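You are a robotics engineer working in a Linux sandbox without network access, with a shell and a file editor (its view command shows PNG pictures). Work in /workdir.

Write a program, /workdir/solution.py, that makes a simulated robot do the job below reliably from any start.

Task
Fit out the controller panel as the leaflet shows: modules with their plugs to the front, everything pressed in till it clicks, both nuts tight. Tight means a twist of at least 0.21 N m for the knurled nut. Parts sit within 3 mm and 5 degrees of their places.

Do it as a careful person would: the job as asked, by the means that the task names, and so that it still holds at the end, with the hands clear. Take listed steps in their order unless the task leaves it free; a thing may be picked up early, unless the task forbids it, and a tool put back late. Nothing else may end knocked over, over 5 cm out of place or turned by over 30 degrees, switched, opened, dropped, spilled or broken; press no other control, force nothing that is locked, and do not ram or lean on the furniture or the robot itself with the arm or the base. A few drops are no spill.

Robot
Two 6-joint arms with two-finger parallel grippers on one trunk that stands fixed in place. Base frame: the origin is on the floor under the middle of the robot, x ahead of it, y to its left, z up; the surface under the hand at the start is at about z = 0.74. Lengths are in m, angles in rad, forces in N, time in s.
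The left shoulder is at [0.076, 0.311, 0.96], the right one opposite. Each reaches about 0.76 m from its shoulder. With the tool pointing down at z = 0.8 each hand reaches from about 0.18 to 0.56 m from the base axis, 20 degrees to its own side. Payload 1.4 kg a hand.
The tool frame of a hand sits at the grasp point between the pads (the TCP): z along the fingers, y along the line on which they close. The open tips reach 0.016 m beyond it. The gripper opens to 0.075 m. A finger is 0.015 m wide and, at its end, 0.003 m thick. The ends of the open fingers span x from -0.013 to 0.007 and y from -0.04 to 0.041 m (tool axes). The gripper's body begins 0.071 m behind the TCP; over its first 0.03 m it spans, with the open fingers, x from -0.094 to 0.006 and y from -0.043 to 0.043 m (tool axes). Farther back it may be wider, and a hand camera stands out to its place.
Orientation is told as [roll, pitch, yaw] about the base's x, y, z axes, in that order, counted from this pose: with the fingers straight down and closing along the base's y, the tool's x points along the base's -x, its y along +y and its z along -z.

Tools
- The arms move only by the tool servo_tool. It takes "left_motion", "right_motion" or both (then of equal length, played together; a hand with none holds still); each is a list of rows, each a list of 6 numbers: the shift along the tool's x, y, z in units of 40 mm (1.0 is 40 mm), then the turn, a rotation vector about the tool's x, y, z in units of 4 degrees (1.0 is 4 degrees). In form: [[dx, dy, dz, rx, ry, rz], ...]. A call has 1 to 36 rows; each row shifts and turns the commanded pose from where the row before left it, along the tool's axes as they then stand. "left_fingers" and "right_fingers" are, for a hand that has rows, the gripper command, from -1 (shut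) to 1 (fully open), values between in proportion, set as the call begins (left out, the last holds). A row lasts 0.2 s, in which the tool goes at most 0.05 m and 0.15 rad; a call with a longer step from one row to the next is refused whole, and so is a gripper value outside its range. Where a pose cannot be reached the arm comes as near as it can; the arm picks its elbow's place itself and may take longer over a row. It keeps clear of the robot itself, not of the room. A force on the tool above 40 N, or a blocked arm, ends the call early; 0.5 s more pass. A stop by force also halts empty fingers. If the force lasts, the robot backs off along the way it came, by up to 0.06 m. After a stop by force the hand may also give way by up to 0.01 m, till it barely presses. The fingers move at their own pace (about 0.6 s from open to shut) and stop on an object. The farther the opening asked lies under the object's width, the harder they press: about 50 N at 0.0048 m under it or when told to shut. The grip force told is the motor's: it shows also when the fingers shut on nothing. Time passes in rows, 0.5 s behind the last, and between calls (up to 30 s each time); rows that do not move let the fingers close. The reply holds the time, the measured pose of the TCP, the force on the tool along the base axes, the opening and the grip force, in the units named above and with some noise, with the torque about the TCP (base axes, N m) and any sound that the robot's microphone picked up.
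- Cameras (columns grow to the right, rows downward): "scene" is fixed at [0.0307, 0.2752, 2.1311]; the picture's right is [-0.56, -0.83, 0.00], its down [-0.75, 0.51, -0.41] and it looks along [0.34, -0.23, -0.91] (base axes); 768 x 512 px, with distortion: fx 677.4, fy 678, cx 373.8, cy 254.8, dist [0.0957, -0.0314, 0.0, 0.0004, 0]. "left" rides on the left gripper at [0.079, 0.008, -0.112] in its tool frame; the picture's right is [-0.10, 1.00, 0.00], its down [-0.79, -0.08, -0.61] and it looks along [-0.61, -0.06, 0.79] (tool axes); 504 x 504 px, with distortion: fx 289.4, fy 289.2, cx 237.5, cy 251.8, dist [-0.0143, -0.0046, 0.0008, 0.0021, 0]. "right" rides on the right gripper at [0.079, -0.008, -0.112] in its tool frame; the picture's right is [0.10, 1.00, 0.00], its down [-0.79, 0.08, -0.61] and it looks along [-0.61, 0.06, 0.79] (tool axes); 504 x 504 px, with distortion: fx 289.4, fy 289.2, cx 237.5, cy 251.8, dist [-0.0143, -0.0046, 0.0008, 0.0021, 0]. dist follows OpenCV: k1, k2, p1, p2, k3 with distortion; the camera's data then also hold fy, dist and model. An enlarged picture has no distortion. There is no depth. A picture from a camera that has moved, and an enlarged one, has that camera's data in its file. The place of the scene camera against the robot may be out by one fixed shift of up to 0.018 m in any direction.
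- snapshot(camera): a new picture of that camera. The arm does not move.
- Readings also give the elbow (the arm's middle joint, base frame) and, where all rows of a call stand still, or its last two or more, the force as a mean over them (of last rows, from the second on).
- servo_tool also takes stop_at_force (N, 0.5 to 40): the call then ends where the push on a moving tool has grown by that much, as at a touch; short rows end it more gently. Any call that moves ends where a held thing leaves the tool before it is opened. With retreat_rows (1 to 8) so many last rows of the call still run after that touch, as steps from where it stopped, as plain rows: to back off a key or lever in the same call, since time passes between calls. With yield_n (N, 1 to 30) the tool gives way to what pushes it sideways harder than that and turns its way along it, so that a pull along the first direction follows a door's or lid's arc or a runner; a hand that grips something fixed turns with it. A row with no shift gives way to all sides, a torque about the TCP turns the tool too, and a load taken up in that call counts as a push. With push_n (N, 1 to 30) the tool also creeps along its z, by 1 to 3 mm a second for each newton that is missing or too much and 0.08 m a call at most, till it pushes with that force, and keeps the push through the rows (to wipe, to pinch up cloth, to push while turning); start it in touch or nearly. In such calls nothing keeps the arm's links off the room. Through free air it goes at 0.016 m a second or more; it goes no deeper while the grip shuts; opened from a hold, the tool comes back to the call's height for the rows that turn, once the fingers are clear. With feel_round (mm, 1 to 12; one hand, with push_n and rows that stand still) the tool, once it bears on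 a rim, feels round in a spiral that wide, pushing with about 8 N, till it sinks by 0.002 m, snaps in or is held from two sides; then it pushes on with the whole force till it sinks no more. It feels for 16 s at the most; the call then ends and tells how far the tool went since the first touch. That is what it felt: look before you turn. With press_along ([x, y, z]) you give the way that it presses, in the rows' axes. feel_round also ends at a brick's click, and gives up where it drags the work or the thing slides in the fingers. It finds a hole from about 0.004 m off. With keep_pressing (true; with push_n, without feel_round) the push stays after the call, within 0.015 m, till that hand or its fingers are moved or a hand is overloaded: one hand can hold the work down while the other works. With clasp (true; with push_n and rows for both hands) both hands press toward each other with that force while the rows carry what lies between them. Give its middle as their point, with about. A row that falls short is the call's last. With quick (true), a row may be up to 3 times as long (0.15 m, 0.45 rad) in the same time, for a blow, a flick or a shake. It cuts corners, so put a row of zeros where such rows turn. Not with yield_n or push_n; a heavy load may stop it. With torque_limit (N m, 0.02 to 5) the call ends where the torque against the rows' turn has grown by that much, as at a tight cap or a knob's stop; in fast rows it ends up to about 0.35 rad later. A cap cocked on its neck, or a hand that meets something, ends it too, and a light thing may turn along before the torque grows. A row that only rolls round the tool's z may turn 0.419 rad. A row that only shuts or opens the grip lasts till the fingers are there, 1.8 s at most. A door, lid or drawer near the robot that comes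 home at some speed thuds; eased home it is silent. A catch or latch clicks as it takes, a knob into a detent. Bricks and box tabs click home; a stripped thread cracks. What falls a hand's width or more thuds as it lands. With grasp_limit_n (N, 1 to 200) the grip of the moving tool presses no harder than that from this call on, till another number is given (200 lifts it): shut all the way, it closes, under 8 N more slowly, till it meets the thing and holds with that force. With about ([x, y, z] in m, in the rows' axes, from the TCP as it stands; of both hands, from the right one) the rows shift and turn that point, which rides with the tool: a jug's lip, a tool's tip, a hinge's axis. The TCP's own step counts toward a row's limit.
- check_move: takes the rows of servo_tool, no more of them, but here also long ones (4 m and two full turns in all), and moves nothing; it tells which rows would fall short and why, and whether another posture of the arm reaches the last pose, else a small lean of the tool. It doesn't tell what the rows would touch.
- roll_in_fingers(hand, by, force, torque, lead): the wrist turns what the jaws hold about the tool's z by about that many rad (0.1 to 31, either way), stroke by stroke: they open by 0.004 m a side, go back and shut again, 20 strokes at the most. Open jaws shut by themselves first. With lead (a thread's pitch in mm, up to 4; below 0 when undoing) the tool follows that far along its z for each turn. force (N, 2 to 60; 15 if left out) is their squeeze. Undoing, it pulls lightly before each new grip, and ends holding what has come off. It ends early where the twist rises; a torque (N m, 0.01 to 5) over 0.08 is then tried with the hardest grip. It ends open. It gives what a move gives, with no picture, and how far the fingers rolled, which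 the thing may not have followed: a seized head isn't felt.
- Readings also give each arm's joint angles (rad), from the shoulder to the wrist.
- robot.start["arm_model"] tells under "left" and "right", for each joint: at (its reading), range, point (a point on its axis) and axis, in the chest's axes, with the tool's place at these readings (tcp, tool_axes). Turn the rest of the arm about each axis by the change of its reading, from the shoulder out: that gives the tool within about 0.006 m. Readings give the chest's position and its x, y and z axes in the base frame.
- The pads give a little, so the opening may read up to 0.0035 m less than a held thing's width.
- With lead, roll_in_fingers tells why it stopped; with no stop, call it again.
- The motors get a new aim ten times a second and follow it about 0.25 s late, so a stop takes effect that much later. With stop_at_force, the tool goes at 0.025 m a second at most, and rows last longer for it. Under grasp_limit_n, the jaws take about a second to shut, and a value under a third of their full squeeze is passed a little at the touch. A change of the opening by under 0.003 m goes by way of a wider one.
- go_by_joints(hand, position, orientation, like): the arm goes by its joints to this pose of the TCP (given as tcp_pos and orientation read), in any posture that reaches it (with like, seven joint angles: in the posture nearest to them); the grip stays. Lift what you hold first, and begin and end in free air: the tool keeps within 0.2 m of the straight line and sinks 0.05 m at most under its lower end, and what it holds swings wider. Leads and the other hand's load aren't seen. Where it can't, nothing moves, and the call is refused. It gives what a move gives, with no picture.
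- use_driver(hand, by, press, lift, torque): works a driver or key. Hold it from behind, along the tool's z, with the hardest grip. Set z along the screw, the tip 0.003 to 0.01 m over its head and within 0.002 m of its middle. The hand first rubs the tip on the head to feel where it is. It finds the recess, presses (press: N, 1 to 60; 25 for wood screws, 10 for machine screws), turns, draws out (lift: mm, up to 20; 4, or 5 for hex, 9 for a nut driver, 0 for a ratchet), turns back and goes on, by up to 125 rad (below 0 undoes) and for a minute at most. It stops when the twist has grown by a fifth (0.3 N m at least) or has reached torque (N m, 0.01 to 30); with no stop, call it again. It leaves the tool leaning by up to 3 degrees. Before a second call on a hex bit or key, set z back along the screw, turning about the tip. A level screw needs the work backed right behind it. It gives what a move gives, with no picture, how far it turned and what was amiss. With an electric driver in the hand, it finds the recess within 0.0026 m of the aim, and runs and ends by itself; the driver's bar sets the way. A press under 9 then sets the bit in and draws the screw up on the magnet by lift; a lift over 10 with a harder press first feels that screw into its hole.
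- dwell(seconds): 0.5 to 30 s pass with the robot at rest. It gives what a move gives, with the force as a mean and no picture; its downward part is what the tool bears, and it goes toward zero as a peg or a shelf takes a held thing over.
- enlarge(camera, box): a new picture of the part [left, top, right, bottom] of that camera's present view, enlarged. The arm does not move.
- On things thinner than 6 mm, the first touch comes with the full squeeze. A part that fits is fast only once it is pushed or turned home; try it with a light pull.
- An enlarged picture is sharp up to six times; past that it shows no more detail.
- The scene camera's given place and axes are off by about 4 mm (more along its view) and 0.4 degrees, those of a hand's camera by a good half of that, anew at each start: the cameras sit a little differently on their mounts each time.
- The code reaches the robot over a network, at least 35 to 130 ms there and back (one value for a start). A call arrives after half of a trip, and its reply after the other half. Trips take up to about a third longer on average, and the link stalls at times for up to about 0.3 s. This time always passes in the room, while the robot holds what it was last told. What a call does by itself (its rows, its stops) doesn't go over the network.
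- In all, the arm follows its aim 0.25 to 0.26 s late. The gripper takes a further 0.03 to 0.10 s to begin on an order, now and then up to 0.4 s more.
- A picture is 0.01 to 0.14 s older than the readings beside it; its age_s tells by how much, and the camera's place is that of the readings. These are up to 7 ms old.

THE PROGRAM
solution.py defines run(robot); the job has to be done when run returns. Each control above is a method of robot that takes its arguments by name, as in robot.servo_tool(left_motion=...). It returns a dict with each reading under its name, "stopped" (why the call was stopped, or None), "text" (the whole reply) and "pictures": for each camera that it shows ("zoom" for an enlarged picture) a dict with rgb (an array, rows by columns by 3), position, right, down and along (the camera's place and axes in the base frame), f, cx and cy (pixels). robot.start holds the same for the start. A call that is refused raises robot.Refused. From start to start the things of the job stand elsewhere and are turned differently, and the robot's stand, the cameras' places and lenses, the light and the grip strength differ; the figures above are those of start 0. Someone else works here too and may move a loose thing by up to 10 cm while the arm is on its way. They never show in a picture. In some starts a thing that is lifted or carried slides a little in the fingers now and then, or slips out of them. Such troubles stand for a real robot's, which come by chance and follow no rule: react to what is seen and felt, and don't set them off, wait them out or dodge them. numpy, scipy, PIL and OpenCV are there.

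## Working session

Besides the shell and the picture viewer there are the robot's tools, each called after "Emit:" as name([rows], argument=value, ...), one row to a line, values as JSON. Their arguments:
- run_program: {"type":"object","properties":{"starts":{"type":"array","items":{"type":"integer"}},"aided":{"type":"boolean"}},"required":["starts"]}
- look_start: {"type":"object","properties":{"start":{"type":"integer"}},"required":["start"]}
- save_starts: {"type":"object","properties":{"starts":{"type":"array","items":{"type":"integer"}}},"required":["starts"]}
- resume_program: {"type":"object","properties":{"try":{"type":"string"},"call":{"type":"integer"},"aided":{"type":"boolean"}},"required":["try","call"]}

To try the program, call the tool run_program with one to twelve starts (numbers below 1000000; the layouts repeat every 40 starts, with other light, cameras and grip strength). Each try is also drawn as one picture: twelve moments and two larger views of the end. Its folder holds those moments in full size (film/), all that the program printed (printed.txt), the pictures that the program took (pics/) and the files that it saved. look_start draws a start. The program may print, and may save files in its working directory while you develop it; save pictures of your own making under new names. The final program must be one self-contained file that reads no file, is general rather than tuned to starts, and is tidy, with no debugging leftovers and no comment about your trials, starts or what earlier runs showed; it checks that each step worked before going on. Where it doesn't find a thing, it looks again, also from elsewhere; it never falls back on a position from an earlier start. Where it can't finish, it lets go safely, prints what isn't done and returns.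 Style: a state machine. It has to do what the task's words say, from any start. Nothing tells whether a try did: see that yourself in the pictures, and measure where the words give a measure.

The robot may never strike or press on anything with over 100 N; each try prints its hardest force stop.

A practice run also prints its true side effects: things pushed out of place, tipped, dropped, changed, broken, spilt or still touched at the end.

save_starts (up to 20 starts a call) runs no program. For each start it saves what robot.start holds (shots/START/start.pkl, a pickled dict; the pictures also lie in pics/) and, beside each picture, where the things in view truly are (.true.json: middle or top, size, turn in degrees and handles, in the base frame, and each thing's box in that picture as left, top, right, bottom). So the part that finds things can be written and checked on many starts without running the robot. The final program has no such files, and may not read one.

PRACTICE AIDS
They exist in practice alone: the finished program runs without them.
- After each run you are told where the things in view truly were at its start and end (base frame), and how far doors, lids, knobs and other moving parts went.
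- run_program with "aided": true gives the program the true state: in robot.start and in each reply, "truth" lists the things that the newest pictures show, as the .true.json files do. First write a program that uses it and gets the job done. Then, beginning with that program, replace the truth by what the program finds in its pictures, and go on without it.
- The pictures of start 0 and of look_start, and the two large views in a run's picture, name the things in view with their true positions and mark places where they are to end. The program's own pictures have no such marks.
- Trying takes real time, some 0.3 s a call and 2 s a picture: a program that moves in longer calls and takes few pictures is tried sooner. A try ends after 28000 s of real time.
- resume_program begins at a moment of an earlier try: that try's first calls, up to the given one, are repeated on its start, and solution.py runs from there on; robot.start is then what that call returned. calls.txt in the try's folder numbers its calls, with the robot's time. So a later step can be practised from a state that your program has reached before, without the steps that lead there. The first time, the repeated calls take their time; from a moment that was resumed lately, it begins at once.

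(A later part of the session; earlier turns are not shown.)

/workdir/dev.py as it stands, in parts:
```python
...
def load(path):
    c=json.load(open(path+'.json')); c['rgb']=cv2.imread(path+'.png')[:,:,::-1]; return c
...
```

Emit:
run_program(starts=[30,31,32,33,34,35,36,37,38,39])

```text
start 30: the program ran to its end; ended at 1642 s after 924 calls; force stops 0; side effects: none; picture: runs/032_start30/film.png
truly, at the start (base frame, m): hold-down bar middle [0.694, -0.234, 0.75], turned -81.0 degrees; power module middle [0.556, 0.239, 0.772], turned -76.0 degrees; processor module middle [0.747, 0.282, 0.772], turned -76.0 degrees; safety module middle [0.587, 0.367, 0.772], turned -79.0 degrees; input module middle [0.664, 0.285, 0.772], turned -75.0 degrees; output module middle [0.579, 0.294, 0.772], turned -92.0 degrees; terminal plug middle [0.48, 0.363, 0.754], turned -90.0 degrees; terminal plug middle [0.48, 0.287, 0.754], turned -90.0 degrees; terminal plug middle [0.48, 0.401, 0.754], turned -90.0 degrees; terminal plug middle [0.48, 0.325, 0.754], turned -90.0 degrees; terminal plug middle [0.48, 0.249, 0.754], turned -90.0 degrees; plug-in relay middle [0.414, -0.091, 0.76], turned -108.0 degrees; plug-in relay middle [0.374, -0.182, 0.76], turned -56.0 degrees; plug-in relay middle [0.517, -0.285, 0.76], turned -55.0 degrees; plug-in relay middle [0.404, -0.28, 0.76], turned -95.0 degrees; blade fuse middle [0.565, -0.225, 0.759], turned -90.0 degrees
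truly, at the end (base frame, m): hold-down bar middle [0.526, 0.081, 0.798], turned -90.0 degrees; power module middle [0.617, 0.092, 0.779], turned -90.0 degrees; processor module middle [0.617, 0.061, 0.779], turned -90.0 degrees; safety module middle [0.617, 0.03, 0.779], turned -90.0 degrees; input module middle [0.617, -0.001, 0.779], turned -90.0 degrees; output module middle [0.616, -0.032, 0.78], turned -90.0 degrees; terminal plug middle [0.605, 0.093, 0.816], turned -91.0 degrees; terminal plug middle [0.605, 0.061, 0.816], turned -91.0 degrees; terminal plug middle [0.605, 0.03, 0.816], turned -90.0 degrees; terminal plug middle [0.605, -0.001, 0.816], turned -90.0 degrees; terminal plug middle [0.603, -0.032, 0.817], turned -90.0 degrees; plug-in relay middle [0.527, 0.126, 0.774], turned -90.0 degrees; plug-in relay middle [0.527, 0.096, 0.775], turned 90.0 degrees; plug-in relay middle [0.527, 0.036, 0.774], turned 90.0 degrees; plug-in relay middle [0.527, 0.066, 0.774], turned -90.0 degrees; blade fuse middle [0.527, -0.042, 0.767], turned -90.0 degrees
pick: the part slipped out of the fingers
screw: stopped in row 22 (left hand): the held thing left the tool; the commanded pose is now the measured one
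A nut stands a twist that reads 0.66 N m.
hover: the part slipped out of the fingers
A nut stands a twist that reads 0.57 N m.
The panel is fitted out.

start 31: the program ran to its end; ended at 1428 s after 802 calls; force stops 0; side effects: none; picture: runs/032_start31/film.png
truly, at the start (base frame, m): hold-down bar middle [0.659, -0.255, 0.754], turned -90.0 degrees; power module middle [0.544, 0.233, 0.772], turned -100.0 degrees; processor module middle [0.664, 0.363, 0.772], turned -108.0 degrees; safety module middle [0.548, 0.377, 0.772], turned -108.0 degrees; input module middle [0.684, 0.277, 0.772], turned -71.0 degrees; output module middle [0.44, 0.176, 0.772], turned -97.0 degrees; terminal plug middle [0.48, 0.363, 0.754], turned -90.0 degrees; terminal plug middle [0.48, 0.287, 0.754], turned -90.0 degrees; terminal plug middle [0.48, 0.401, 0.754], turned -90.0 degrees; terminal plug middle [0.48, 0.249, 0.754], turned -90.0 degrees; plug-in relay middle [0.38, -0.114, 0.76], turned -113.0 degrees; plug-in relay middle [0.389, -0.191, 0.76], turned -75.0 degrees; plug-in relay middle [0.435, -0.278, 0.76], turned -87.0 degrees; plug-in relay middle [0.356, -0.322, 0.76], turned -93.0 degrees; blade fuse middle [0.565, -0.225, 0.759], turned -90.0 degrees; blade fuse middle [0.565, -0.263, 0.759], turned -90.0 degrees
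truly, at the end (base frame, m): hold-down bar middle [0.527, 0.08, 0.798], turned -90.0 degrees; power module middle [0.617, 0.092, 0.779], turned -90.0 degrees; processor module middle [0.617, 0.061, 0.779], turned -90.0 degrees; safety module middle [0.617, 0.03, 0.779], turned -90.0 degrees; input module middle [0.617, -0.001, 0.779], turned -90.0 degrees; output module middle [0.617, -0.032, 0.779], turned -90.0 degrees; terminal plug middle [0.605, 0.093, 0.816], turned -91.0 degrees; terminal plug middle [0.605, 0.061, 0.816], turned -91.0 degrees; terminal plug middle [0.605, 0.03, 0.816], turned -90.0 degrees; terminal plug middle [0.605, -0.001, 0.817], turned -89.0 degrees; terminal plug middle [0.605, -0.033, 0.816], turned -90.0 degrees; plug-in relay middle [0.527, 0.036, 0.775], turned 90.0 degrees; plug-in relay middle [0.527, 0.096, 0.775], turned -90.0 degrees; plug-in relay middle [0.527, 0.126, 0.775], turned -90.0 degrees; plug-in relay middle [0.527, 0.066, 0.774], turned 90.0 degrees; blade fuse middle [0.527, -0.042, 0.767], turned -90.0 degrees
screw: stopped in row 13 (left hand): the held thing left the tool; the commanded pose is now the measured one
screw: stopped in row 18 (left hand): the held thing left the tool; the commanded pose is now the measured one
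A nut stands a twist that reads 0.69 N m.
A nut stands a twist that reads 0.62 N m.
The panel is fitted out.

start 32: the program ran to its end; ended at 1374 s after 766 calls; force stops 1, the hardest at 40 N; side effects: none; picture: runs/032_start32/film.png
truly, at the start (base frame, m): hold-down bar middle [0.644, -0.235, 0.754], turned -86.0 degrees; power module middle [0.581, 0.241, 0.772], turned -63.0 degrees; processor module middle [0.697, 0.337, 0.772], turned -89.0 degrees; safety module middle [0.591, 0.424, 0.772], turned -98.0 degrees; input module middle [0.692, 0.235, 0.772], turned -87.0 degrees; output module middle [0.58, 0.36, 0.772], turned -109.0 degrees; terminal plug middle [0.48, 0.363, 0.754], turned -90.0 degrees; terminal plug middle [0.48, 0.287, 0.754], turned -90.0 degrees; terminal plug middle [0.48, 0.401, 0.754], turned -90.0 degrees; terminal plug middle [0.48, 0.325, 0.754], turned -90.0 degrees; terminal plug middle [0.48, 0.249, 0.754], turned -90.0 degrees; plug-in relay middle [0.371, -0.151, 0.76], turned -77.0 degrees; plug-in relay middle [0.379, -0.214, 0.76], turned -75.0 degrees; plug-in relay middle [0.454, -0.269, 0.76], turned -80.0 degrees; plug-in relay middle [0.478, -0.337, 0.76], turned -112.0 degrees; blade fuse middle [0.565, -0.225, 0.759], turned -90.0 degrees
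truly, at the end (base frame, m): hold-down bar middle [0.527, 0.08, 0.798], turned -90.0 degrees; power module middle [0.617, 0.092, 0.779], turned -90.0 degrees; processor module middle [0.617, 0.061, 0.779], turned -90.0 degrees; safety module middle [0.617, 0.03, 0.779], turned -90.0 degrees; input module middle [0.617, -0.001, 0.779], turned -90.0 degrees; output module middle [0.616, -0.032, 0.78], turned -90.0 degrees; terminal plug middle [0.605, 0.093, 0.816], turned -91.0 degrees; terminal plug middle [0.605, 0.061, 0.816], turned -91.0 degrees; terminal plug middle [0.604, 0.031, 0.816], turned -89.0 degrees; terminal plug middle [0.605, -0.001, 0.816], turned -90.0 degrees; terminal plug middle [0.603, -0.032, 0.817], turned -90.0 degrees; plug-in relay middle [0.527, 0.126, 0.774], turned -90.0 degrees; plug-in relay middle [0.527, 0.096, 0.774], turned -90.0 degrees; plug-in relay middle [0.527, 0.036, 0.774], turned 90.0 degrees; plug-in relay middle [0.527, 0.066, 0.775], turned -90.0 degrees; blade fuse middle [0.527, -0.042, 0.767], turned -90.0 degrees
pick: stopped in row 1 (left hand): the force on the tool passed its limit at 40 N (the readings are from after the stop); the commanded pose is now the measured one
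A nut stands a twist that reads 0.57 N m.
A nut stands a twist that reads 0.59 N m.
The panel is fitted out.

start 33: the program ran to its end; ended at 1466 s after 826 calls; force stops 0; side effects: none; picture: runs/032_start33/film.png
truly, at the start (base frame, m): hold-down bar middle [0.747, -0.227, 0.744], turned -102.0 degrees; power module middle [0.57, 0.233, 0.772], turned -89.0 degrees; processor module middle [0.683, 0.326, 0.772], turned -68.0 degrees; safety module middle [0.56, 0.41, 0.772], turned -114.0 degrees; input module middle [0.676, 0.229, 0.772], turned -93.0 degrees; output module middle [0.603, 0.311, 0.772], turned -98.0 degrees; terminal plug middle [0.48, 0.363, 0.754], turned -90.0 degrees; terminal plug middle [0.48, 0.287, 0.754], turned -90.0 degrees; terminal plug middle [0.48, 0.401, 0.754], turned -90.0 degrees; terminal plug middle [0.48, 0.325, 0.754], turned -90.0 degrees; terminal plug middle [0.48, 0.249, 0.754], turned -90.0 degrees; plug-in relay middle [0.448, -0.109, 0.76], turned -69.0 degrees; plug-in relay middle [0.38, -0.22, 0.76], turned -85.0 degrees; plug-in relay middle [0.439, -0.291, 0.76], turned -91.0 degrees; plug-in relay middle [0.504, -0.344, 0.76], turned -50.0 degrees; blade fuse middle [0.565, -0.225, 0.759], turned -90.0 degrees
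truly, at the end (base frame, m): hold-down bar middle [0.527, 0.082, 0.798], turned -91.0 degrees; power module middle [0.617, 0.092, 0.779], turned -90.0 degrees; processor module middle [0.617, 0.061, 0.779], turned -90.0 degrees; safety module middle [0.617, 0.03, 0.779], turned -91.0 degrees; input module middle [0.617, -0.001, 0.779], turned -90.0 degrees; output module middle [0.617, -0.032, 0.779], turned -90.0 degrees; terminal plug middle [0.605, 0.093, 0.816], turned -91.0 degrees; terminal plug middle [0.605, 0.062, 0.816], turned -91.0 degrees; terminal plug middle [0.604, 0.03, 0.816], turned -91.0 degrees; terminal plug middle [0.604, -0.001, 0.817], turned -90.0 degrees; terminal plug middle [0.605, -0.032, 0.816], turned -89.0 degrees; plug-in relay middle [0.527, 0.126, 0.774], turned -91.0 degrees; plug-in relay middle [0.527, 0.096, 0.774], turned -90.0 degrees; plug-in relay middle [0.527, 0.036, 0.774], turned -90.0 degrees; plug-in relay middle [0.527, 0.066, 0.775], turned 90.0 degrees; blade fuse middle [0.527, -0.042, 0.767], turned -90.0 degrees
screw: stopped in row 13 (left hand): the held thing left the tool; the commanded pose is now the measured one
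A nut stands a twist that reads 0.77 N m.
A nut stands a twist that reads 0.62 N m.
The panel is fitted out.

start 34: the program ran to its end; ended at 1672 s after 912 calls; force stops 0; side effects: none; picture: runs/032_start34/film.png
truly, at the start (base frame, m): hold-down bar middle [0.662, -0.273, 0.754], turned -90.0 degrees; power module middle [0.553, 0.238, 0.772], turned -62.0 degrees; processor module middle [0.776, 0.295, 0.772], turned -75.0 degrees; safety module middle [0.655, 0.426, 0.772], turned -78.0 degrees; input module middle [0.728, 0.189, 0.772], turned -82.0 degrees; output module middle [0.652, 0.279, 0.772], turned -108.0 degrees; terminal plug middle [0.48, 0.363, 0.754], turned -90.0 degrees; terminal plug middle [0.48, 0.287, 0.754], turned -90.0 degrees; terminal plug middle [0.48, 0.401, 0.754], turned -90.0 degrees; terminal plug middle [0.48, 0.325, 0.754], turned -90.0 degrees; terminal plug middle [0.48, 0.249, 0.754], turned -90.0 degrees; plug-in relay middle [0.38, -0.102, 0.76], turned -130.0 degrees; plug-in relay middle [0.509, -0.177, 0.76], turned -75.0 degrees; plug-in relay middle [0.412, -0.189, 0.76], turned -86.0 degrees; plug-in relay middle [0.447, -0.301, 0.76], turned -57.0 degrees; blade fuse middle [0.565, -0.225, 0.759], turned -90.0 degrees
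truly, at the end (base frame, m): hold-down bar middle [0.527, 0.081, 0.798], turned -90.0 degrees; power module middle [0.617, 0.092, 0.779], turned -90.0 degrees; processor module middle [0.617, 0.061, 0.779], turned -90.0 degrees; safety module middle [0.617, 0.03, 0.779], turned -90.0 degrees; input module middle [0.617, -0.001, 0.779], turned -91.0 degrees; output module middle [0.617, -0.032, 0.779], turned -91.0 degrees; terminal plug middle [0.605, 0.092, 0.816], turned -90.0 degrees; terminal plug middle [0.605, 0.061, 0.816], turned -90.0 degrees; terminal plug middle [0.605, 0.031, 0.816], turned -89.0 degrees; terminal plug middle [0.604, 0.0, 0.817], turned -89.0 degrees; terminal plug middle [0.604, -0.032, 0.817], turned -89.0 degrees; plug-in relay middle [0.527, 0.126, 0.774], turned -90.0 degrees; plug-in relay middle [0.527, 0.096, 0.775], turned -90.0 degrees; plug-in relay middle [0.527, 0.036, 0.775], turned -90.0 degrees; plug-in relay middle [0.527, 0.066, 0.774], turned 90.0 degrees; blade fuse middle [0.527, -0.042, 0.767], turned -90.0 degrees
hover: the part slipped out of the fingers
A nut stands a twist that reads 0.64 N m.
A nut stands a twist that reads 0.68 N m.
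The panel is fitted out.

start 35: the program ran to its end; ended at 1633 s after 919 calls; force stops 0; side effects: none; picture: runs/032_start35/film.png
truly, at the start (base frame, m): hold-down bar middle [0.691, -0.2, 0.749], turned -87.0 degrees; power module middle [0.581, 0.235, 0.772], turned -62.0 degrees; processor module middle [0.756, 0.324, 0.772], turned -89.0 degrees; safety module middle [0.627, 0.37, 0.772], turned -75.0 degrees; input module middle [0.685, 0.218, 0.772], turned -114.0 degrees; output module middle [0.536, 0.316, 0.772], turned -95.0 degrees; terminal plug middle [0.48, 0.363, 0.754], turned -90.0 degrees; terminal plug middle [0.48, 0.287, 0.754], turned -90.0 degrees; terminal plug middle [0.48, 0.401, 0.754], turned -90.0 degrees; terminal plug middle [0.48, 0.325, 0.754], turned -90.0 degrees; terminal plug middle [0.48, 0.249, 0.754], turned -90.0 degrees; plug-in relay middle [0.512, -0.166, 0.76], turned -75.0 degrees; plug-in relay middle [0.434, -0.171, 0.76], turned -95.0 degrees; plug-in relay middle [0.462, -0.267, 0.76], turned -93.0 degrees; plug-in relay middle [0.38, -0.308, 0.76], turned -42.0 degrees; blade fuse middle [0.565, -0.225, 0.759], turned -90.0 degrees
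truly, at the end (base frame, m): hold-down bar middle [0.526, 0.082, 0.798], turned -90.0 degrees; power module middle [0.617, 0.092, 0.779], turned -90.0 degrees; processor module middle [0.617, 0.062, 0.78], turned -90.0 degrees; safety module middle [0.617, 0.03, 0.779], turned -90.0 degrees; input module middle [0.617, -0.001, 0.779], turned -90.0 degrees; output module middle [0.616, -0.032, 0.78], turned -90.0 degrees; terminal plug middle [0.605, 0.093, 0.816], turned -91.0 degrees; terminal plug middle [0.604, 0.064, 0.817], turned -91.0 degrees; terminal plug middle [0.605, 0.031, 0.816], turned -91.0 degrees; terminal plug middle [0.604, 0.0, 0.817], turned -90.0 degrees; terminal plug middle [0.603, -0.032, 0.817], turned -89.0 degrees; plug-in relay middle [0.527, 0.036, 0.775], turned -90.0 degrees; plug-in relay middle [0.527, 0.066, 0.775], turned -89.0 degrees; plug-in relay middle [0.527, 0.126, 0.775], turned -91.0 degrees; plug-in relay middle [0.527, 0.096, 0.775], turned 91.0 degrees; blade fuse middle [0.527, -0.042, 0.767], turned -90.0 degrees
A nut stands a twist that reads 0.60 N m.
A nut stands a twist that reads 0.60 N m.
The panel is fitted out.

start 36: the program ran to its end; ended at 1390 s after 751 calls; force stops 0; side effects: none; picture: runs/032_start36/film.png
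truly, at the start (base frame, m): hold-down bar middle [0.66, -0.235, 0.754], turned -90.0 degrees; power module middle [0.559, 0.249, 0.772], turned -75.0 degrees; processor module middle [0.743, 0.334, 0.772], turned -98.0 degrees; safety module middle [0.659, 0.309, 0.772], turned -104.0 degrees; input module middle [0.744, 0.239, 0.772], turned -108.0 degrees; output module middle [0.554, 0.318, 0.772], turned -102.0 degrees; terminal plug middle [0.48, 0.363, 0.754], turned -90.0 degrees; terminal plug middle [0.48, 0.287, 0.754], turned -90.0 degrees; terminal plug middle [0.48, 0.401, 0.754], turned -90.0 degrees; terminal plug middle [0.48, 0.325, 0.754], turned -90.0 degrees; terminal plug middle [0.48, 0.249, 0.754], turned -90.0 degrees; plug-in relay middle [0.353, -0.122, 0.76], turned -89.0 degrees; plug-in relay middle [0.377, -0.179, 0.76], turned -72.0 degrees; plug-in relay middle [0.481, -0.169, 0.76], turned -62.0 degrees; plug-in relay middle [0.376, -0.305, 0.76], turned -57.0 degrees; blade fuse middle [0.565, -0.225, 0.759], turned -90.0 degrees
truly, at the end (base frame, m): hold-down bar middle [0.527, 0.082, 0.798], turned 89.0 degrees; power module middle [0.617, 0.093, 0.779], turned -90.0 degrees; processor module middle [0.617, 0.061, 0.779], turned -90.0 degrees; safety module middle [0.617, 0.03, 0.779], turned -91.0 degrees; input module middle [0.617, -0.001, 0.779], turned -90.0 degrees; output module middle [0.617, -0.032, 0.779], turned -90.0 degrees; terminal plug middle [0.605, 0.094, 0.816], turned -91.0 degrees; terminal plug middle [0.605, 0.062, 0.816], turned -91.0 degrees; terminal plug middle [0.604, 0.03, 0.816], turned -90.0 degrees; terminal plug middle [0.604, -0.001, 0.816], turned -90.0 degrees; terminal plug middle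 [0.604, -0.032, 0.817], turned -90.0 degrees; plug-in relay middle [0.527, 0.126, 0.774], turned -90.0 degrees; plug-in relay middle [0.527, 0.096, 0.774], turned -90.0 degrees; plug-in relay middle [0.527, 0.036, 0.775], turned 91.0 degrees; plug-in relay middle [0.527, 0.066, 0.774], turned 91.0 degrees; blade fuse middle [0.527, -0.042, 0.767], turned -90.0 degrees
screw: stopped in row 15 (left hand): the held thing left the tool; the commanded pose is now the measured one
screw: stopped in row 19 (left hand): the held thing left the tool; the commanded pose is now the measured one
A nut stands a twist that reads 0.69 N m.
A nut stands a twist that reads 0.56 N m.
The panel is fitted out.

start 37: the program ran to its end; ended at 1581 s after 858 calls; force stops 0; side effects: none; picture: runs/032_start37/film.png
truly, at the start (base frame, m): hold-down bar middle [0.624, -0.233, 0.744], turned -89.0 degrees; power module middle [0.588, 0.251, 0.772], turned -60.0 degrees; processor module middle [0.709, 0.329, 0.772], turned -75.0 degrees; safety module middle [0.605, 0.406, 0.772], turned -52.0 degrees; input module middle [0.748, 0.266, 0.772], turned -120.0 degrees; output module middle [0.561, 0.333, 0.772], turned -97.0 degrees; terminal plug middle [0.48, 0.363, 0.754], turned -90.0 degrees; terminal plug middle [0.48, 0.287, 0.754], turned -90.0 degrees; terminal plug middle [0.48, 0.401, 0.754], turned -90.0 degrees; terminal plug middle [0.48, 0.325, 0.754], turned -90.0 degrees; terminal plug middle [0.48, 0.249, 0.754], turned -90.0 degrees; plug-in relay middle [0.385, -0.156, 0.76], turned -73.0 degrees; plug-in relay middle [0.4, -0.218, 0.76], turned -71.0 degrees; plug-in relay middle [0.499, -0.193, 0.76], turned -107.0 degrees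; plug-in relay middle [0.5, -0.278, 0.76], turned -69.0 degrees; blade fuse middle [0.565, -0.225, 0.759], turned -90.0 degrees
truly, at the end (base frame, m): hold-down bar middle [0.526, 0.082, 0.798], turned -90.0 degrees; power module middle [0.617, 0.092, 0.779], turned -90.0 degrees; processor module middle [0.617, 0.061, 0.779], turned -90.0 degrees; safety module middle [0.617, 0.03, 0.779], turned -90.0 degrees; input module middle [0.617, -0.001, 0.779], turned -90.0 degrees; output module middle [0.617, -0.032, 0.779], turned -90.0 degrees; terminal plug middle [0.605, 0.093, 0.816], turned -90.0 degrees; terminal plug middle [0.605, 0.062, 0.816], turned -91.0 degrees; terminal plug middle [0.605, 0.031, 0.817], turned -89.0 degrees; terminal plug middle [0.604, -0.001, 0.817], turned -89.0 degrees; terminal plug middle [0.605, -0.032, 0.817], turned -90.0 degrees; plug-in relay middle [0.527, 0.126, 0.774], turned 90.0 degrees; plug-in relay middle [0.527, 0.066, 0.774], turned 90.0 degrees; plug-in relay middle [0.527, 0.036, 0.774], turned -90.0 degrees; plug-in relay middle [0.527, 0.096, 0.774], turned 90.0 degrees; blade fuse middle [0.527, -0.042, 0.767], turned -90.0 degrees
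screw: stopped in row 22 (left hand): the held thing left the tool; the commanded pose is now the measured one
A nut stands a twist that reads 0.70 N m.
A nut stands a twist that reads 0.56 N m.
The panel is fitted out.

start 38: the program ran to its end; ended at 1545 s after 815 calls; force stops 1, the hardest at 40 N; side effects: none; picture: runs/032_start38/film.png
truly, at the start (base frame, m): hold-down bar middle [0.66, -0.235, 0.754], turned -90.0 degrees; power module middle [0.58, 0.245, 0.772], turned -98.0 degrees; processor module middle [0.746, 0.278, 0.772], turned -123.0 degrees; safety module middle [0.628, 0.369, 0.772], turned -76.0 degrees; input module middle [0.659, 0.304, 0.772], turned -80.0 degrees; output module middle [0.584, 0.304, 0.772], turned -101.0 degrees; terminal plug middle [0.48, 0.363, 0.754], turned -90.0 degrees; terminal plug middle [0.48, 0.287, 0.754], turned -90.0 degrees; terminal plug middle [0.48, 0.401, 0.754], turned -90.0 degrees; terminal plug middle [0.48, 0.325, 0.754], turned -90.0 degrees; terminal plug middle [0.48, 0.249, 0.754], turned -90.0 degrees; plug-in relay middle [0.399, -0.047, 0.76], turned -133.0 degrees; plug-in relay middle [0.411, -0.134, 0.76], turned -83.0 degrees; plug-in relay middle [0.474, -0.245, 0.76], turned -72.0 degrees; plug-in relay middle [0.542, -0.389, 0.76], turned -75.0 degrees; blade fuse middle [0.565, -0.225, 0.759], turned -90.0 degrees
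truly, at the end (base frame, m): hold-down bar middle [0.527, 0.082, 0.798], turned -91.0 degrees; power module middle [0.617, 0.092, 0.779], turned -90.0 degrees; processor module middle [0.617, 0.061, 0.779], turned -90.0 degrees; safety module middle [0.617, 0.03, 0.779], turned -90.0 degrees; input module middle [0.617, -0.001, 0.779], turned -90.0 degrees; output module middle [0.616, -0.032, 0.78], turned -90.0 degrees; terminal plug middle [0.605, 0.093, 0.816], turned -91.0 degrees; terminal plug middle [0.605, 0.061, 0.816], turned -91.0 degrees; terminal plug middle [0.605, 0.031, 0.816], turned -90.0 degrees; terminal plug middle [0.605, -0.001, 0.816], turned -88.0 degrees; terminal plug middle [0.602, -0.032, 0.817], turned -90.0 degrees; plug-in relay middle [0.527, 0.126, 0.774], turned 90.0 degrees; plug-in relay middle [0.527, 0.096, 0.775], turned -91.0 degrees; plug-in relay middle [0.527, 0.036, 0.774], turned 90.0 degrees; plug-in relay middle [0.527, 0.065, 0.774], turned -90.0 degrees; blade fuse middle [0.527, -0.042, 0.767], turned -90.0 degrees
pick: stopped in row 1 (left hand): the force on the tool passed its limit at 40 N (the readings are from after the stop); the commanded pose is now the measured one
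A nut stands a twist that reads 0.62 N m.
A nut stands a twist that reads 0.59 N m.
The panel is fitted out.

start 39: the program ran to its end; ended at 1499 s after 798 calls; force stops 0; side effects: none; picture: runs/032_start39/film.png
truly, at the start (base frame, m): hold-down bar middle [0.689, -0.278, 0.75], turned -103.0 degrees; power module middle [0.584, 0.242, 0.772], turned -82.0 degrees; processor module middle [0.645, 0.385, 0.772], turned -109.0 degrees; safety module middle [0.541, 0.417, 0.772], turned -75.0 degrees; input module middle [0.665, 0.305, 0.772], turned -105.0 degrees; output module middle [0.563, 0.31, 0.772], turned -103.0 degrees; terminal plug middle [0.48, 0.363, 0.754], turned -90.0 degrees; terminal plug middle [0.48, 0.401, 0.754], turned -90.0 degrees; terminal plug middle [0.48, 0.325, 0.754], turned -90.0 degrees; plug-in relay middle [0.441, -0.194, 0.76], turned -72.0 degrees; plug-in relay middle [0.391, -0.209, 0.76], turned -92.0 degrees; plug-in relay middle [0.489, -0.262, 0.76], turned -120.0 degrees; plug-in relay middle [0.391, -0.336, 0.76], turned -50.0 degrees; blade fuse middle [0.565, -0.225, 0.759], turned -90.0 degrees; blade fuse middle [0.565, -0.263, 0.759], turned -90.0 degrees; blade fuse middle [0.565, -0.187, 0.759], turned -90.0 degrees
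truly, at the end (base frame, m): hold-down bar middle [0.526, 0.08, 0.798], turned -90.0 degrees; power module middle [0.617, 0.093, 0.779], turned -90.0 degrees; processor module middle [0.617, 0.061, 0.779], turned -90.0 degrees; safety module middle [0.617, 0.03, 0.779], turned -90.0 degrees; input module middle [0.617, -0.001, 0.779], turned -90.0 degrees; output module middle [0.617, -0.032, 0.779], turned -91.0 degrees; terminal plug middle [0.605, 0.094, 0.816], turned -90.0 degrees; terminal plug middle [0.605, 0.061, 0.816], turned -92.0 degrees; terminal plug middle [0.605, 0.03, 0.816], turned -91.0 degrees; terminal plug middle [0.604, -0.001, 0.816], turned -90.0 degrees; terminal plug middle [0.605, -0.032, 0.816], turned -89.0 degrees; plug-in relay middle [0.527, 0.126, 0.775], turned -90.0 degrees; plug-in relay middle [0.527, 0.066, 0.775], turned -90.0 degrees; plug-in relay middle [0.527, 0.036, 0.774], turned -90.0 degrees; plug-in relay middle [0.527, 0.096, 0.775], turned 90.0 degrees; blade fuse middle [0.527, -0.042, 0.767], turned -90.0 degrees
A nut stands a twist that reads 0.58 N m.
A nut stands a twist that reads 0.57 N m.
The panel is fitted out.
```

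```bash
cd /workdir; ls runs/032_start38 runs/032_start38/film; ls runs/032_start38/pics | wc -l; ls runs/032_start38/pics | tail -8; tail -5 runs/032_start38/calls.txt
```

```text
runs/032_start38:
calls.txt
film
film.png
pics
printed.txt
solution.py

runs/032_start38/film:
00_0s.png
01_48s.png
02_105s.png
03_167s.png
04_261s.png
05_364s.png
06_560s.png
07_729s.png
08_905s.png
09_1120s.png
10_1313s.png
11_1545s.png
596
855_zoom.json
855_zoom.png
858_zoom.json
858_zoom.png
861_zoom.json
861_zoom.png
864_zoom.json
864_zoom.png
811 1535.0 s servo_tool
812 1537.0 s servo_tool
813 1538.0 s servo_tool
814 1544.0 s servo_tool
815 1544.9 s go_by_joints
```

View /workdir/runs/032_start38/film.png

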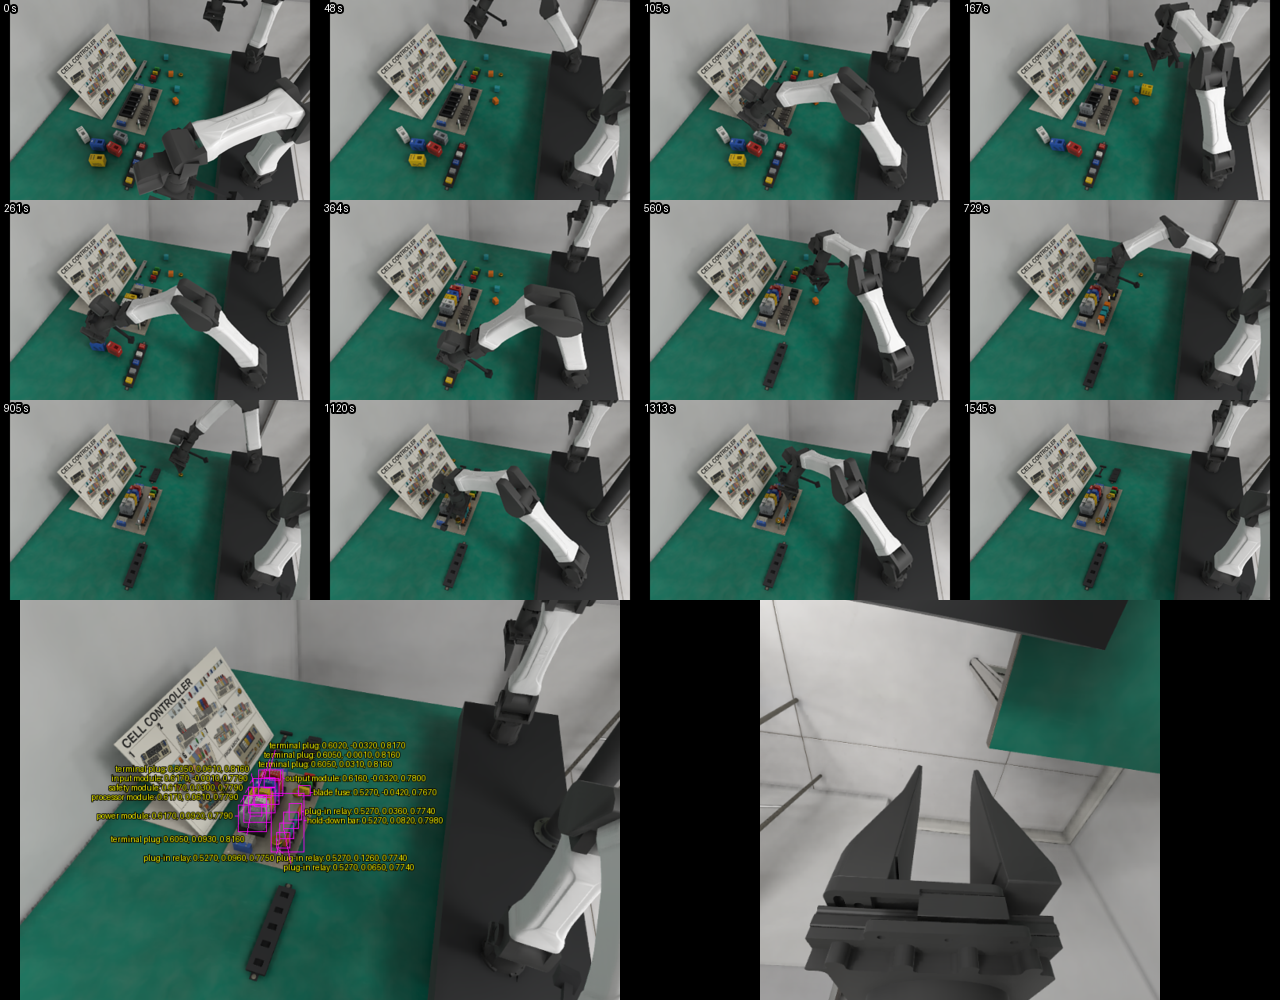

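```bash
cd /workdir; for s in 30 38; do ls runs/032_start$s/pics/*.png | xargs -n1 basename | tail -60 | tr '\n' ' '; echo; done; cat runs/032_start38/pics/864_zoom.json; sed -n 1,140p src/c_parts.py
```

```text
813_zoom.png 817_zoom.png 820_zoom.png 823_zoom.png 835_right.png 837_zoom.png 841_zoom.png 847_right.png 848_zoom.png 849_zoom.png 851_right.png 852_zoom.png 853_zoom.png 855_right.png 856_zoom.png 857_zoom.png 860_left.png 861_zoom.png 862_zoom.png 864_left.png 865_zoom.png 866_zoom.png 868_left.png 869_zoom.png 870_zoom.png 872_scene.png 873_zoom.png 874_zoom.png 875_zoom.png 876_zoom.png 877_zoom.png 878_zoom.png 881_left.png 883_zoom.png 887_zoom.png 889_left.png 891_zoom.png 893_zoom.png 895_zoom.png 901_zoom.png 903_zoom.png 908_zoom.png 911_zoom.png 914_zoom.png 917_zoom.png 920_zoom.png 923_zoom.png 926_zoom.png 929_zoom.png 933_zoom.png 936_zoom.png 939_zoom.png 942_zoom.png 945_zoom.png 948_zoom.png 951_zoom.png 954_zoom.png 959_zoom.png 962_zoom.png 965_zoom.png 
662_left.png 664_zoom.png 666_zoom.png 668_zoom.png 670_zoom.png 676_zoom.png 678_zoom.png 682_zoom.png 686_zoom.png 689_zoom.png 692_zoom.png 695_zoom.png 699_zoom.png 702_zoom.png 705_zoom.png 708_zoom.png 711_zoom.png 716_zoom.png 720_zoom.png 723_zoom.png 726_zoom.png 730_zoom.png 733_zoom.png 747_right.png 749_zoom.png 754_zoom.png 757_zoom.png 765_right.png 766_zoom.png 767_zoom.png 770_right.png 772_zoom.png 776_zoom.png 778_right.png 780_zoom.png 782_zoom.png 784_zoom.png 791_zoom.png 793_zoom.png 799_zoom.png 802_zoom.png 805_zoom.png 809_zoom.png 812_zoom.png 815_zoom.png 818_zoom.png 822_zoom.png 825_zoom.png 828_zoom.png 832_zoom.png 835_zoom.png 838_zoom.png 842_zoom.png 846_zoom.png 849_zoom.png 852_zoom.png 855_zoom.png 858_zoom.png 861_zoom.png 864_zoom.png 
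{"position": [0.4052, -0.0429, 0.8802], "right": [-0.3312, 0.9427, 0.0396], "down": [0.3735, 0.0925, 0.923], "along": [0.8665, 0.3205, -0.3827], "f": 1059.4, "cx": 285.6, "cy": 378.5, "age_s": 0.095}

# ---------------------------------------------------------------- the things of the job (mm)

PAINT = {
    "grey": (115, 122, 128), "white": (215, 218, 218), "yellow": (200, 175, 40), "blue": (45, 90, 185),
    "red": (175, 50, 48), "orange": (220, 125, 45), "teal": (40, 150, 158), "green": (60, 155, 72),
    "black": (46, 47, 50), "socket": (75, 72, 72), "plate": (185, 180, 165), "steel": (155, 158, 155),
    "tin": (156, 158, 155), "brass": (182, 143, 47),
}

# The panel's frame lies in the middle of its plate, on the table, with x pointing away from the robot.
BAYS = [(43.5, 62.0 - 31.0 * i, 16.0) for i in range(5)]
RELAY_SOCKETS = [(-46.6, 96.0 - 30.0 * i, 19.4) for i in range(4)]
FUSE_HOLDERS = [(-46.6, -72.0 - 26.0 * i, 21.4) for i in range(3)]
STUDS = [(-46.6, 128.0), (-46.6, -26.0)]
STUD_SHOULDER = 54.1
STUD_TOP = 79.0
BAR_HOLE = 77.0
MODULE_SOCKET = -12.6


def panel_shape():
    shape = Shape().box((7.4, 79.2), around(0, 83.8), (3, BAYS[0][2]), PAINT["black"])
    shape.box(around(1, 84), around(0, 154), (0, 3), PAINT["plate"], creases=False)
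    for x, y, z in BAYS:
        shape.opening(rectangle(around(x, 23.1), around(y, 11.25)), z, PAINT["black"])
    for x, y, z in RELAY_SOCKETS:
        shape.box(around(x, 22.9), around(y, 12.9), (3, z), PAINT["socket"])
        for side in (-1, 1):
            shape.opening(rectangle(around(x, 9.05), around(y + side * 6.5, 1.12)), z, PAINT["socket"])
    for x, y, z in FUSE_HOLDERS:
        shape.box(around(x, 19.8), around(y, 7.9), (3, z), PAINT["black"])
        for side in (-1, 1):
            shape.opening(rectangle(around(x + side * 7.95, 4.2), around(y, 0.92)), z, PAINT["black"])
    for side in (-1, 1):
        shape.box((21.1, 65.1), sorted((side * 101.0, side * 125.4)), (3, 29.5), PAINT["steel"])
        shape.box((21.1, 65.1), sorted((side * 125.4, side * 137.6)), (3, 29.5), PAINT["blue"])
    for x, y in STUDS:
        shape.prism(polygon(x, y, 7, 6), 3, STUD_SHOULDER, PAINT["steel"])
        shape.prism(polygon(x, y, 4, 16), STUD_SHOULDER, STUD_TOP, PAINT["steel"], smooth=True, creases=False)
    return shape


def module_shape(paint):
    shape = Shape().box(around(0, 28), around(0, 14), (10, 64), paint, radius=1.0)
    shape.box(around(0, 22), around(0, 11), (0, 10), PAINT["black"])
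    return shape.opening(rectangle(around(MODULE_SOCKET, 9.6), around(0, 6.25)), 64, paint)


def plug_shape(paint):
    shape = Shape().box(around(0, 12), around(0, 9), (6, 21.8), paint, radius=1.0)
    return shape.box(around(0, 8), around(0, 6), (0, 6), PAINT["black"])


def relay_shape(paint):
    shape = Shape().box(around(0, 14), around(0, 11), (8.6, 40), paint, radius=1.3)
    shape.box(around(0, 14), around(0, 11), (6, 8.6), PAINT["black"])
    for side in (-1, 1):
        shape.box(around(0, 8), around(side * 6.5, 0.8), (0, 6), None)
    return shape


def fuse_shape(paint):
    shape = Shape().box(around(0, 14.5), around(0, 4.5), (11, 32), paint, radius=1.1)
    for side in (-1, 1):
        shape.box(around(side * 7.9, 3.9), around(0, 0.8), (0, 11), None)
    return shape


def bar_shape(paint):
    shape = Shape().box(around(0, 91), around(0, 11), (0, 8), paint)
    for side in (-1, 1):
        rim = polygon(side * BAR_HOLE, 0, 4.6, 12)
        shape.opening(rim, 8, paint).opening(rim[::-1], 0, paint, -UP)
    return shape


def nut_shape(paint):
    shape = Shape().prism(polygon(0, 0, 12.85, 24), 7, 15.1, paint, smooth=True)
    shape.prism(polygon(0, 0, 13.85, 24), 5.05, 14.2, paint, smooth=True, creases=False)
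    shape.prism(polygon(0, 0, 8, 12), 0, 7, paint, smooth=True, creases=False)
    bore = polygon(0, 0, 4.4, 12)
    return shape.opening(bore, 15.1, paint).opening(bore[::-1], 0, paint, -UP)


def rack_shape(length, height):
    shape = Shape().box(around(0, 20), around(0, length / 2), (0, height), PAINT["black"])
    for side in (-1, 1):
        shape.box(around(0, 7), sorted((side * length / 2, side * (length / 2 + 11))), (0, 3), PAINT["black"])
    return shape


def rest_shape():
    shape = Shape().box(around(0, 6), around(0, 41), (0, 3), PAINT["black"])
    for side in (-1, 1):
        shape.box(around(0, 20), around(side * 45, 4), (0, 10), PAINT["black"])
    return shape


@dataclasses.dataclass(frozen=True)
class Kind:
    """A sort of part. Its frame lies under its middle."""

    name: str
    make: object
    height: float
    foot: float  # how far it reaches into its socket
    touch: float  # how far above its seat it first meets the panel
    catch: float  # how far above its seat it stays till it is pressed or screwed home
    period: float  # the turn after which it looks the same
    depths: tuple  # how far under its top the fingertips may go
    skews: tuple = (0,)  # by how many degrees the fingers may come down askew and turn it as they shut


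MODULE = Kind("module", module_shape, 64, 10, 10, 4, 2 * np.pi, (20, 17, 14), (0, -20, 20))
PLUG = Kind("plug", plug_shape, 22, 6, 6, 4, np.pi, (13.5, 11))
RELAY = Kind("relay", relay_shape, 40, 5.6, 6, 4, np.pi, (20, 17, 14, 11))
FUSE = Kind("fuse", fuse_shape, 32, 11, 11, 4, np.pi, (17, 14, 7.5))
BAR = Kind("bar", bar_shape, 8, 0, STUD_TOP - STUD_SHOULDER, 0, np.pi, (13, 10, 6.5), (0, -15, 15, -30, 30, -45, 45))
NUT = Kind("nut", nut_shape, 15.1, 0, STUD_TOP - STUD_SHOULDER - BAR.height, 7, 0, (13, 8))


@functools.lru_cache(maxsize=None)
def lookalikes(kind):
    """The turns of a part after which its body looks much the same; the first is none at all."""
    body = kind.make(PAINT["grey"]).solids[0][2]
    size, flips = np.ptp(body, axis=0), [np.eye(3)]
    for R in Rotation.create_group("O").as_matrix().round() if kind.foot else ():
        known = any(np.allclose(R @ turn(UP * yaw), flip, atol=0.01) for flip in flips for yaw in (0, kind.period))
        if not known and np.abs(np.log(np.abs(R) @ size / size)).max() < 0.43:
            flips.append(R)
    if kind is BAR:
        flips += [turn([roll * DEG, 0, 0]) for roll in (-30, 30, 90)]
    if kind is NUT:
        flips += [turn([np.pi, 0, 0])]
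    return [frame(body.mean(0) - R @ body.mean(0), R) for R in flips]


class Thing:
```

```bash
cd /workdir; cat > endm.py <<'EOF'
import sys,glob,json,os,numpy as np,cv2
def proj(j,P):
    d=np.array(P)-j['position'];z=d@j['along']
    return np.stack([j['cx']+j['f']*(d@j['right'])/z,j['cy']+j['f']*(d@j['down'])/z],-1),z
run=sys.argv[1];starts=sys.argv[2].split(',');out=sys.argv[3]
targets=[('nutL',(.527,.158,.81)),('nutR',(.527,.004,.81)),('fuses',(.527,-.068,.775))]
rows=[]
for s in starts:
    fs=sorted(glob.glob(f'runs/{run}_start{s}/pics/*.json'),key=lambda f:int(os.path.basename(f).split('_')[0]))
    row=[]
    for name,P in targets:
        for f in fs[::-1]:
            j=json.load(open(f));im=None
            uv,z=proj(j,P)
            if z<0.05 or z>0.3: continue
            im=cv2.imread(f[:-5]+'.png');h,w=im.shape[:2];r=int(j['f']*(0.03 if name!='fuses' else 0.06)/z)
            if 0.6*r<uv[0]<w-0.6*r and 0.6*r<uv[1]<h-0.6*r:
                im=cv2.copyMakeBorder(im,r,r,r,r,cv2.BORDER_CONSTANT);u,v=uv.astype(int)
                c=cv2.resize(im[v:v+2*r,u:u+2*r],(250,250),interpolation=cv2.INTER_CUBIC)
                cv2.putText(c,f'{s} {name} {os.path.basename(f)[:-5]}',(3,14),0,0.45,(255,255,255),1);row.append(c);break
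        else: row.append(np.zeros((250,250,3),np.uint8))
    rows.append(np.vstack(row))
cv2.imwrite(out,np.hstack(rows))
EOF
python endm.py 032 30,31,32,33,34 v/e1.png; python endm.py 032 35,36,37,38,39 v/e2.png
```

```text
(no output)
```

View /workdir/v/e1.png

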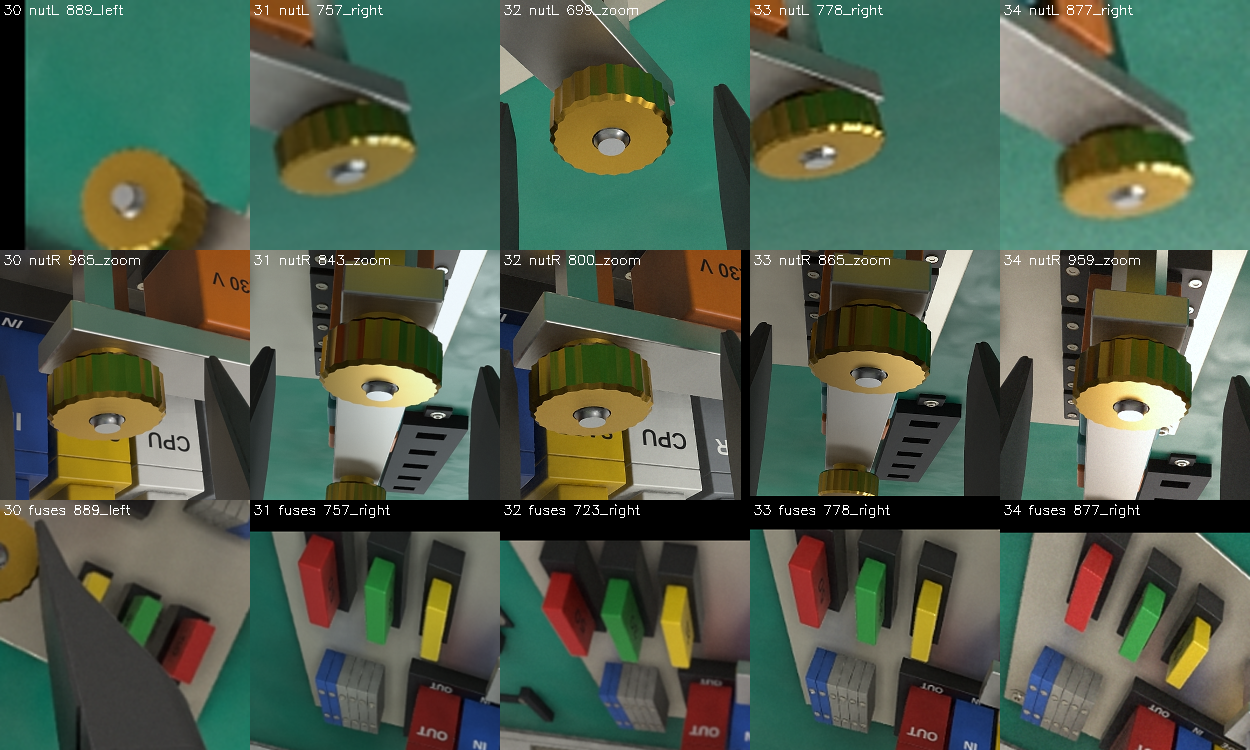

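View /workdir/v/e2.png

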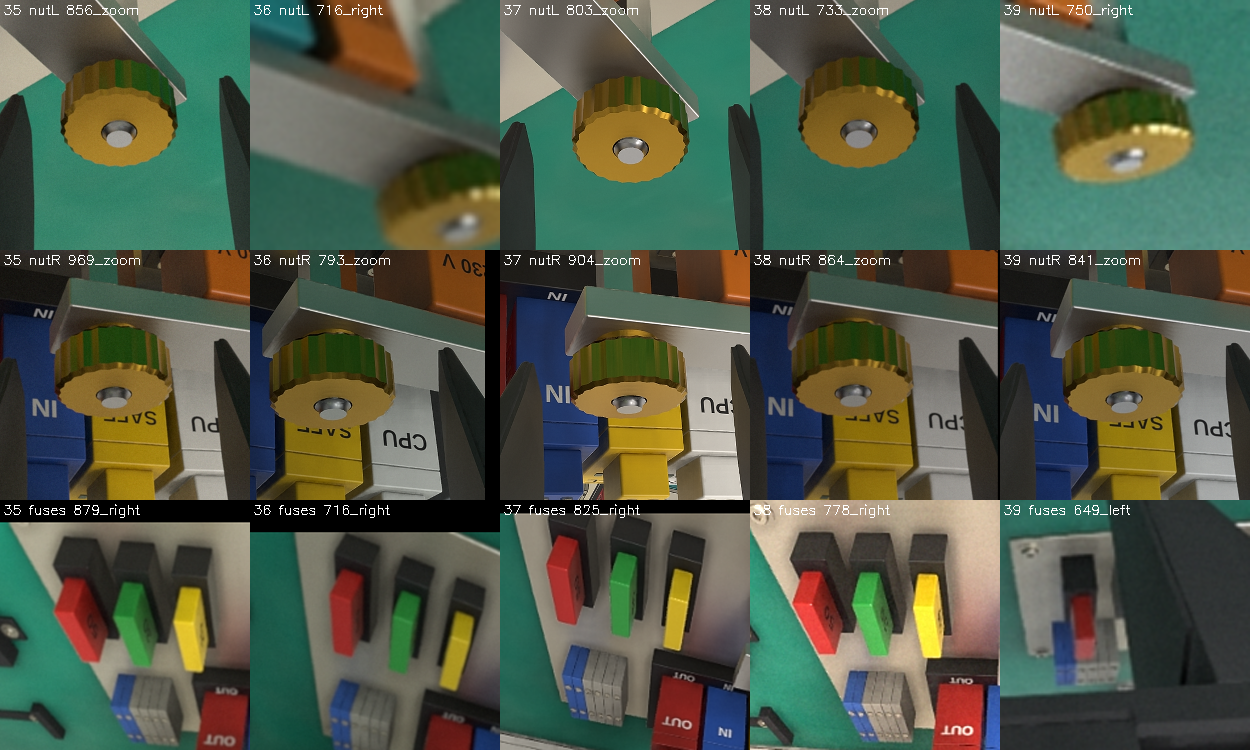

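```bash
cd /workdir; ls shots/0 shots/0/pics; python - <<'EOF'
import json,glob
for f in glob.glob('shots/0/pics/*scene*.true.json'):
    j=json.load(open(f))
    print(type(j))
    for t in (j if isinstance(j,list) else j.items()): print(json.dumps(t)[:400])
EOF
python - <<'EOF'
import cv2
im=cv2.imread('/workdir/start0/pics/000_scene.png');print(im.shape)
cv2.imwrite('/workdir/v/a.png',cv2.resize(im[120:500,150:560],None,fx=3,fy=3,interpolation=cv2.INTER_CUBIC))
EOF
```

```text
shots/0:
pics
start.pkl

shots/0/pics:
000_left.json
000_left.png
000_left.true.json
000_right.json
000_right.png
000_right.true.json
000_scene.json
000_scene.png
000_scene.true.json
<class 'dict'>
["time_s", 0.0]
["things", [{"name": "hold-down bar", "centre": [0.667, -0.255, 0.754], "size": [0.182, 0.022, 0.008], "yaw": -88.0, "tilt": 0, "foot_top_z": [0.75, 0.758], "box": [379, 156, 445, 203]}, {"name": "power module", "centre": [0.552, 0.254, 0.772], "size": [0.028, 0.056, 0.064], "yaw": -73.0, "tilt": 0, "foot_top_z": [0.74, 0.804], "box": [228, 315, 261, 349]}, {"name": "processor module", "centre": [
(512, 768, 3)
```

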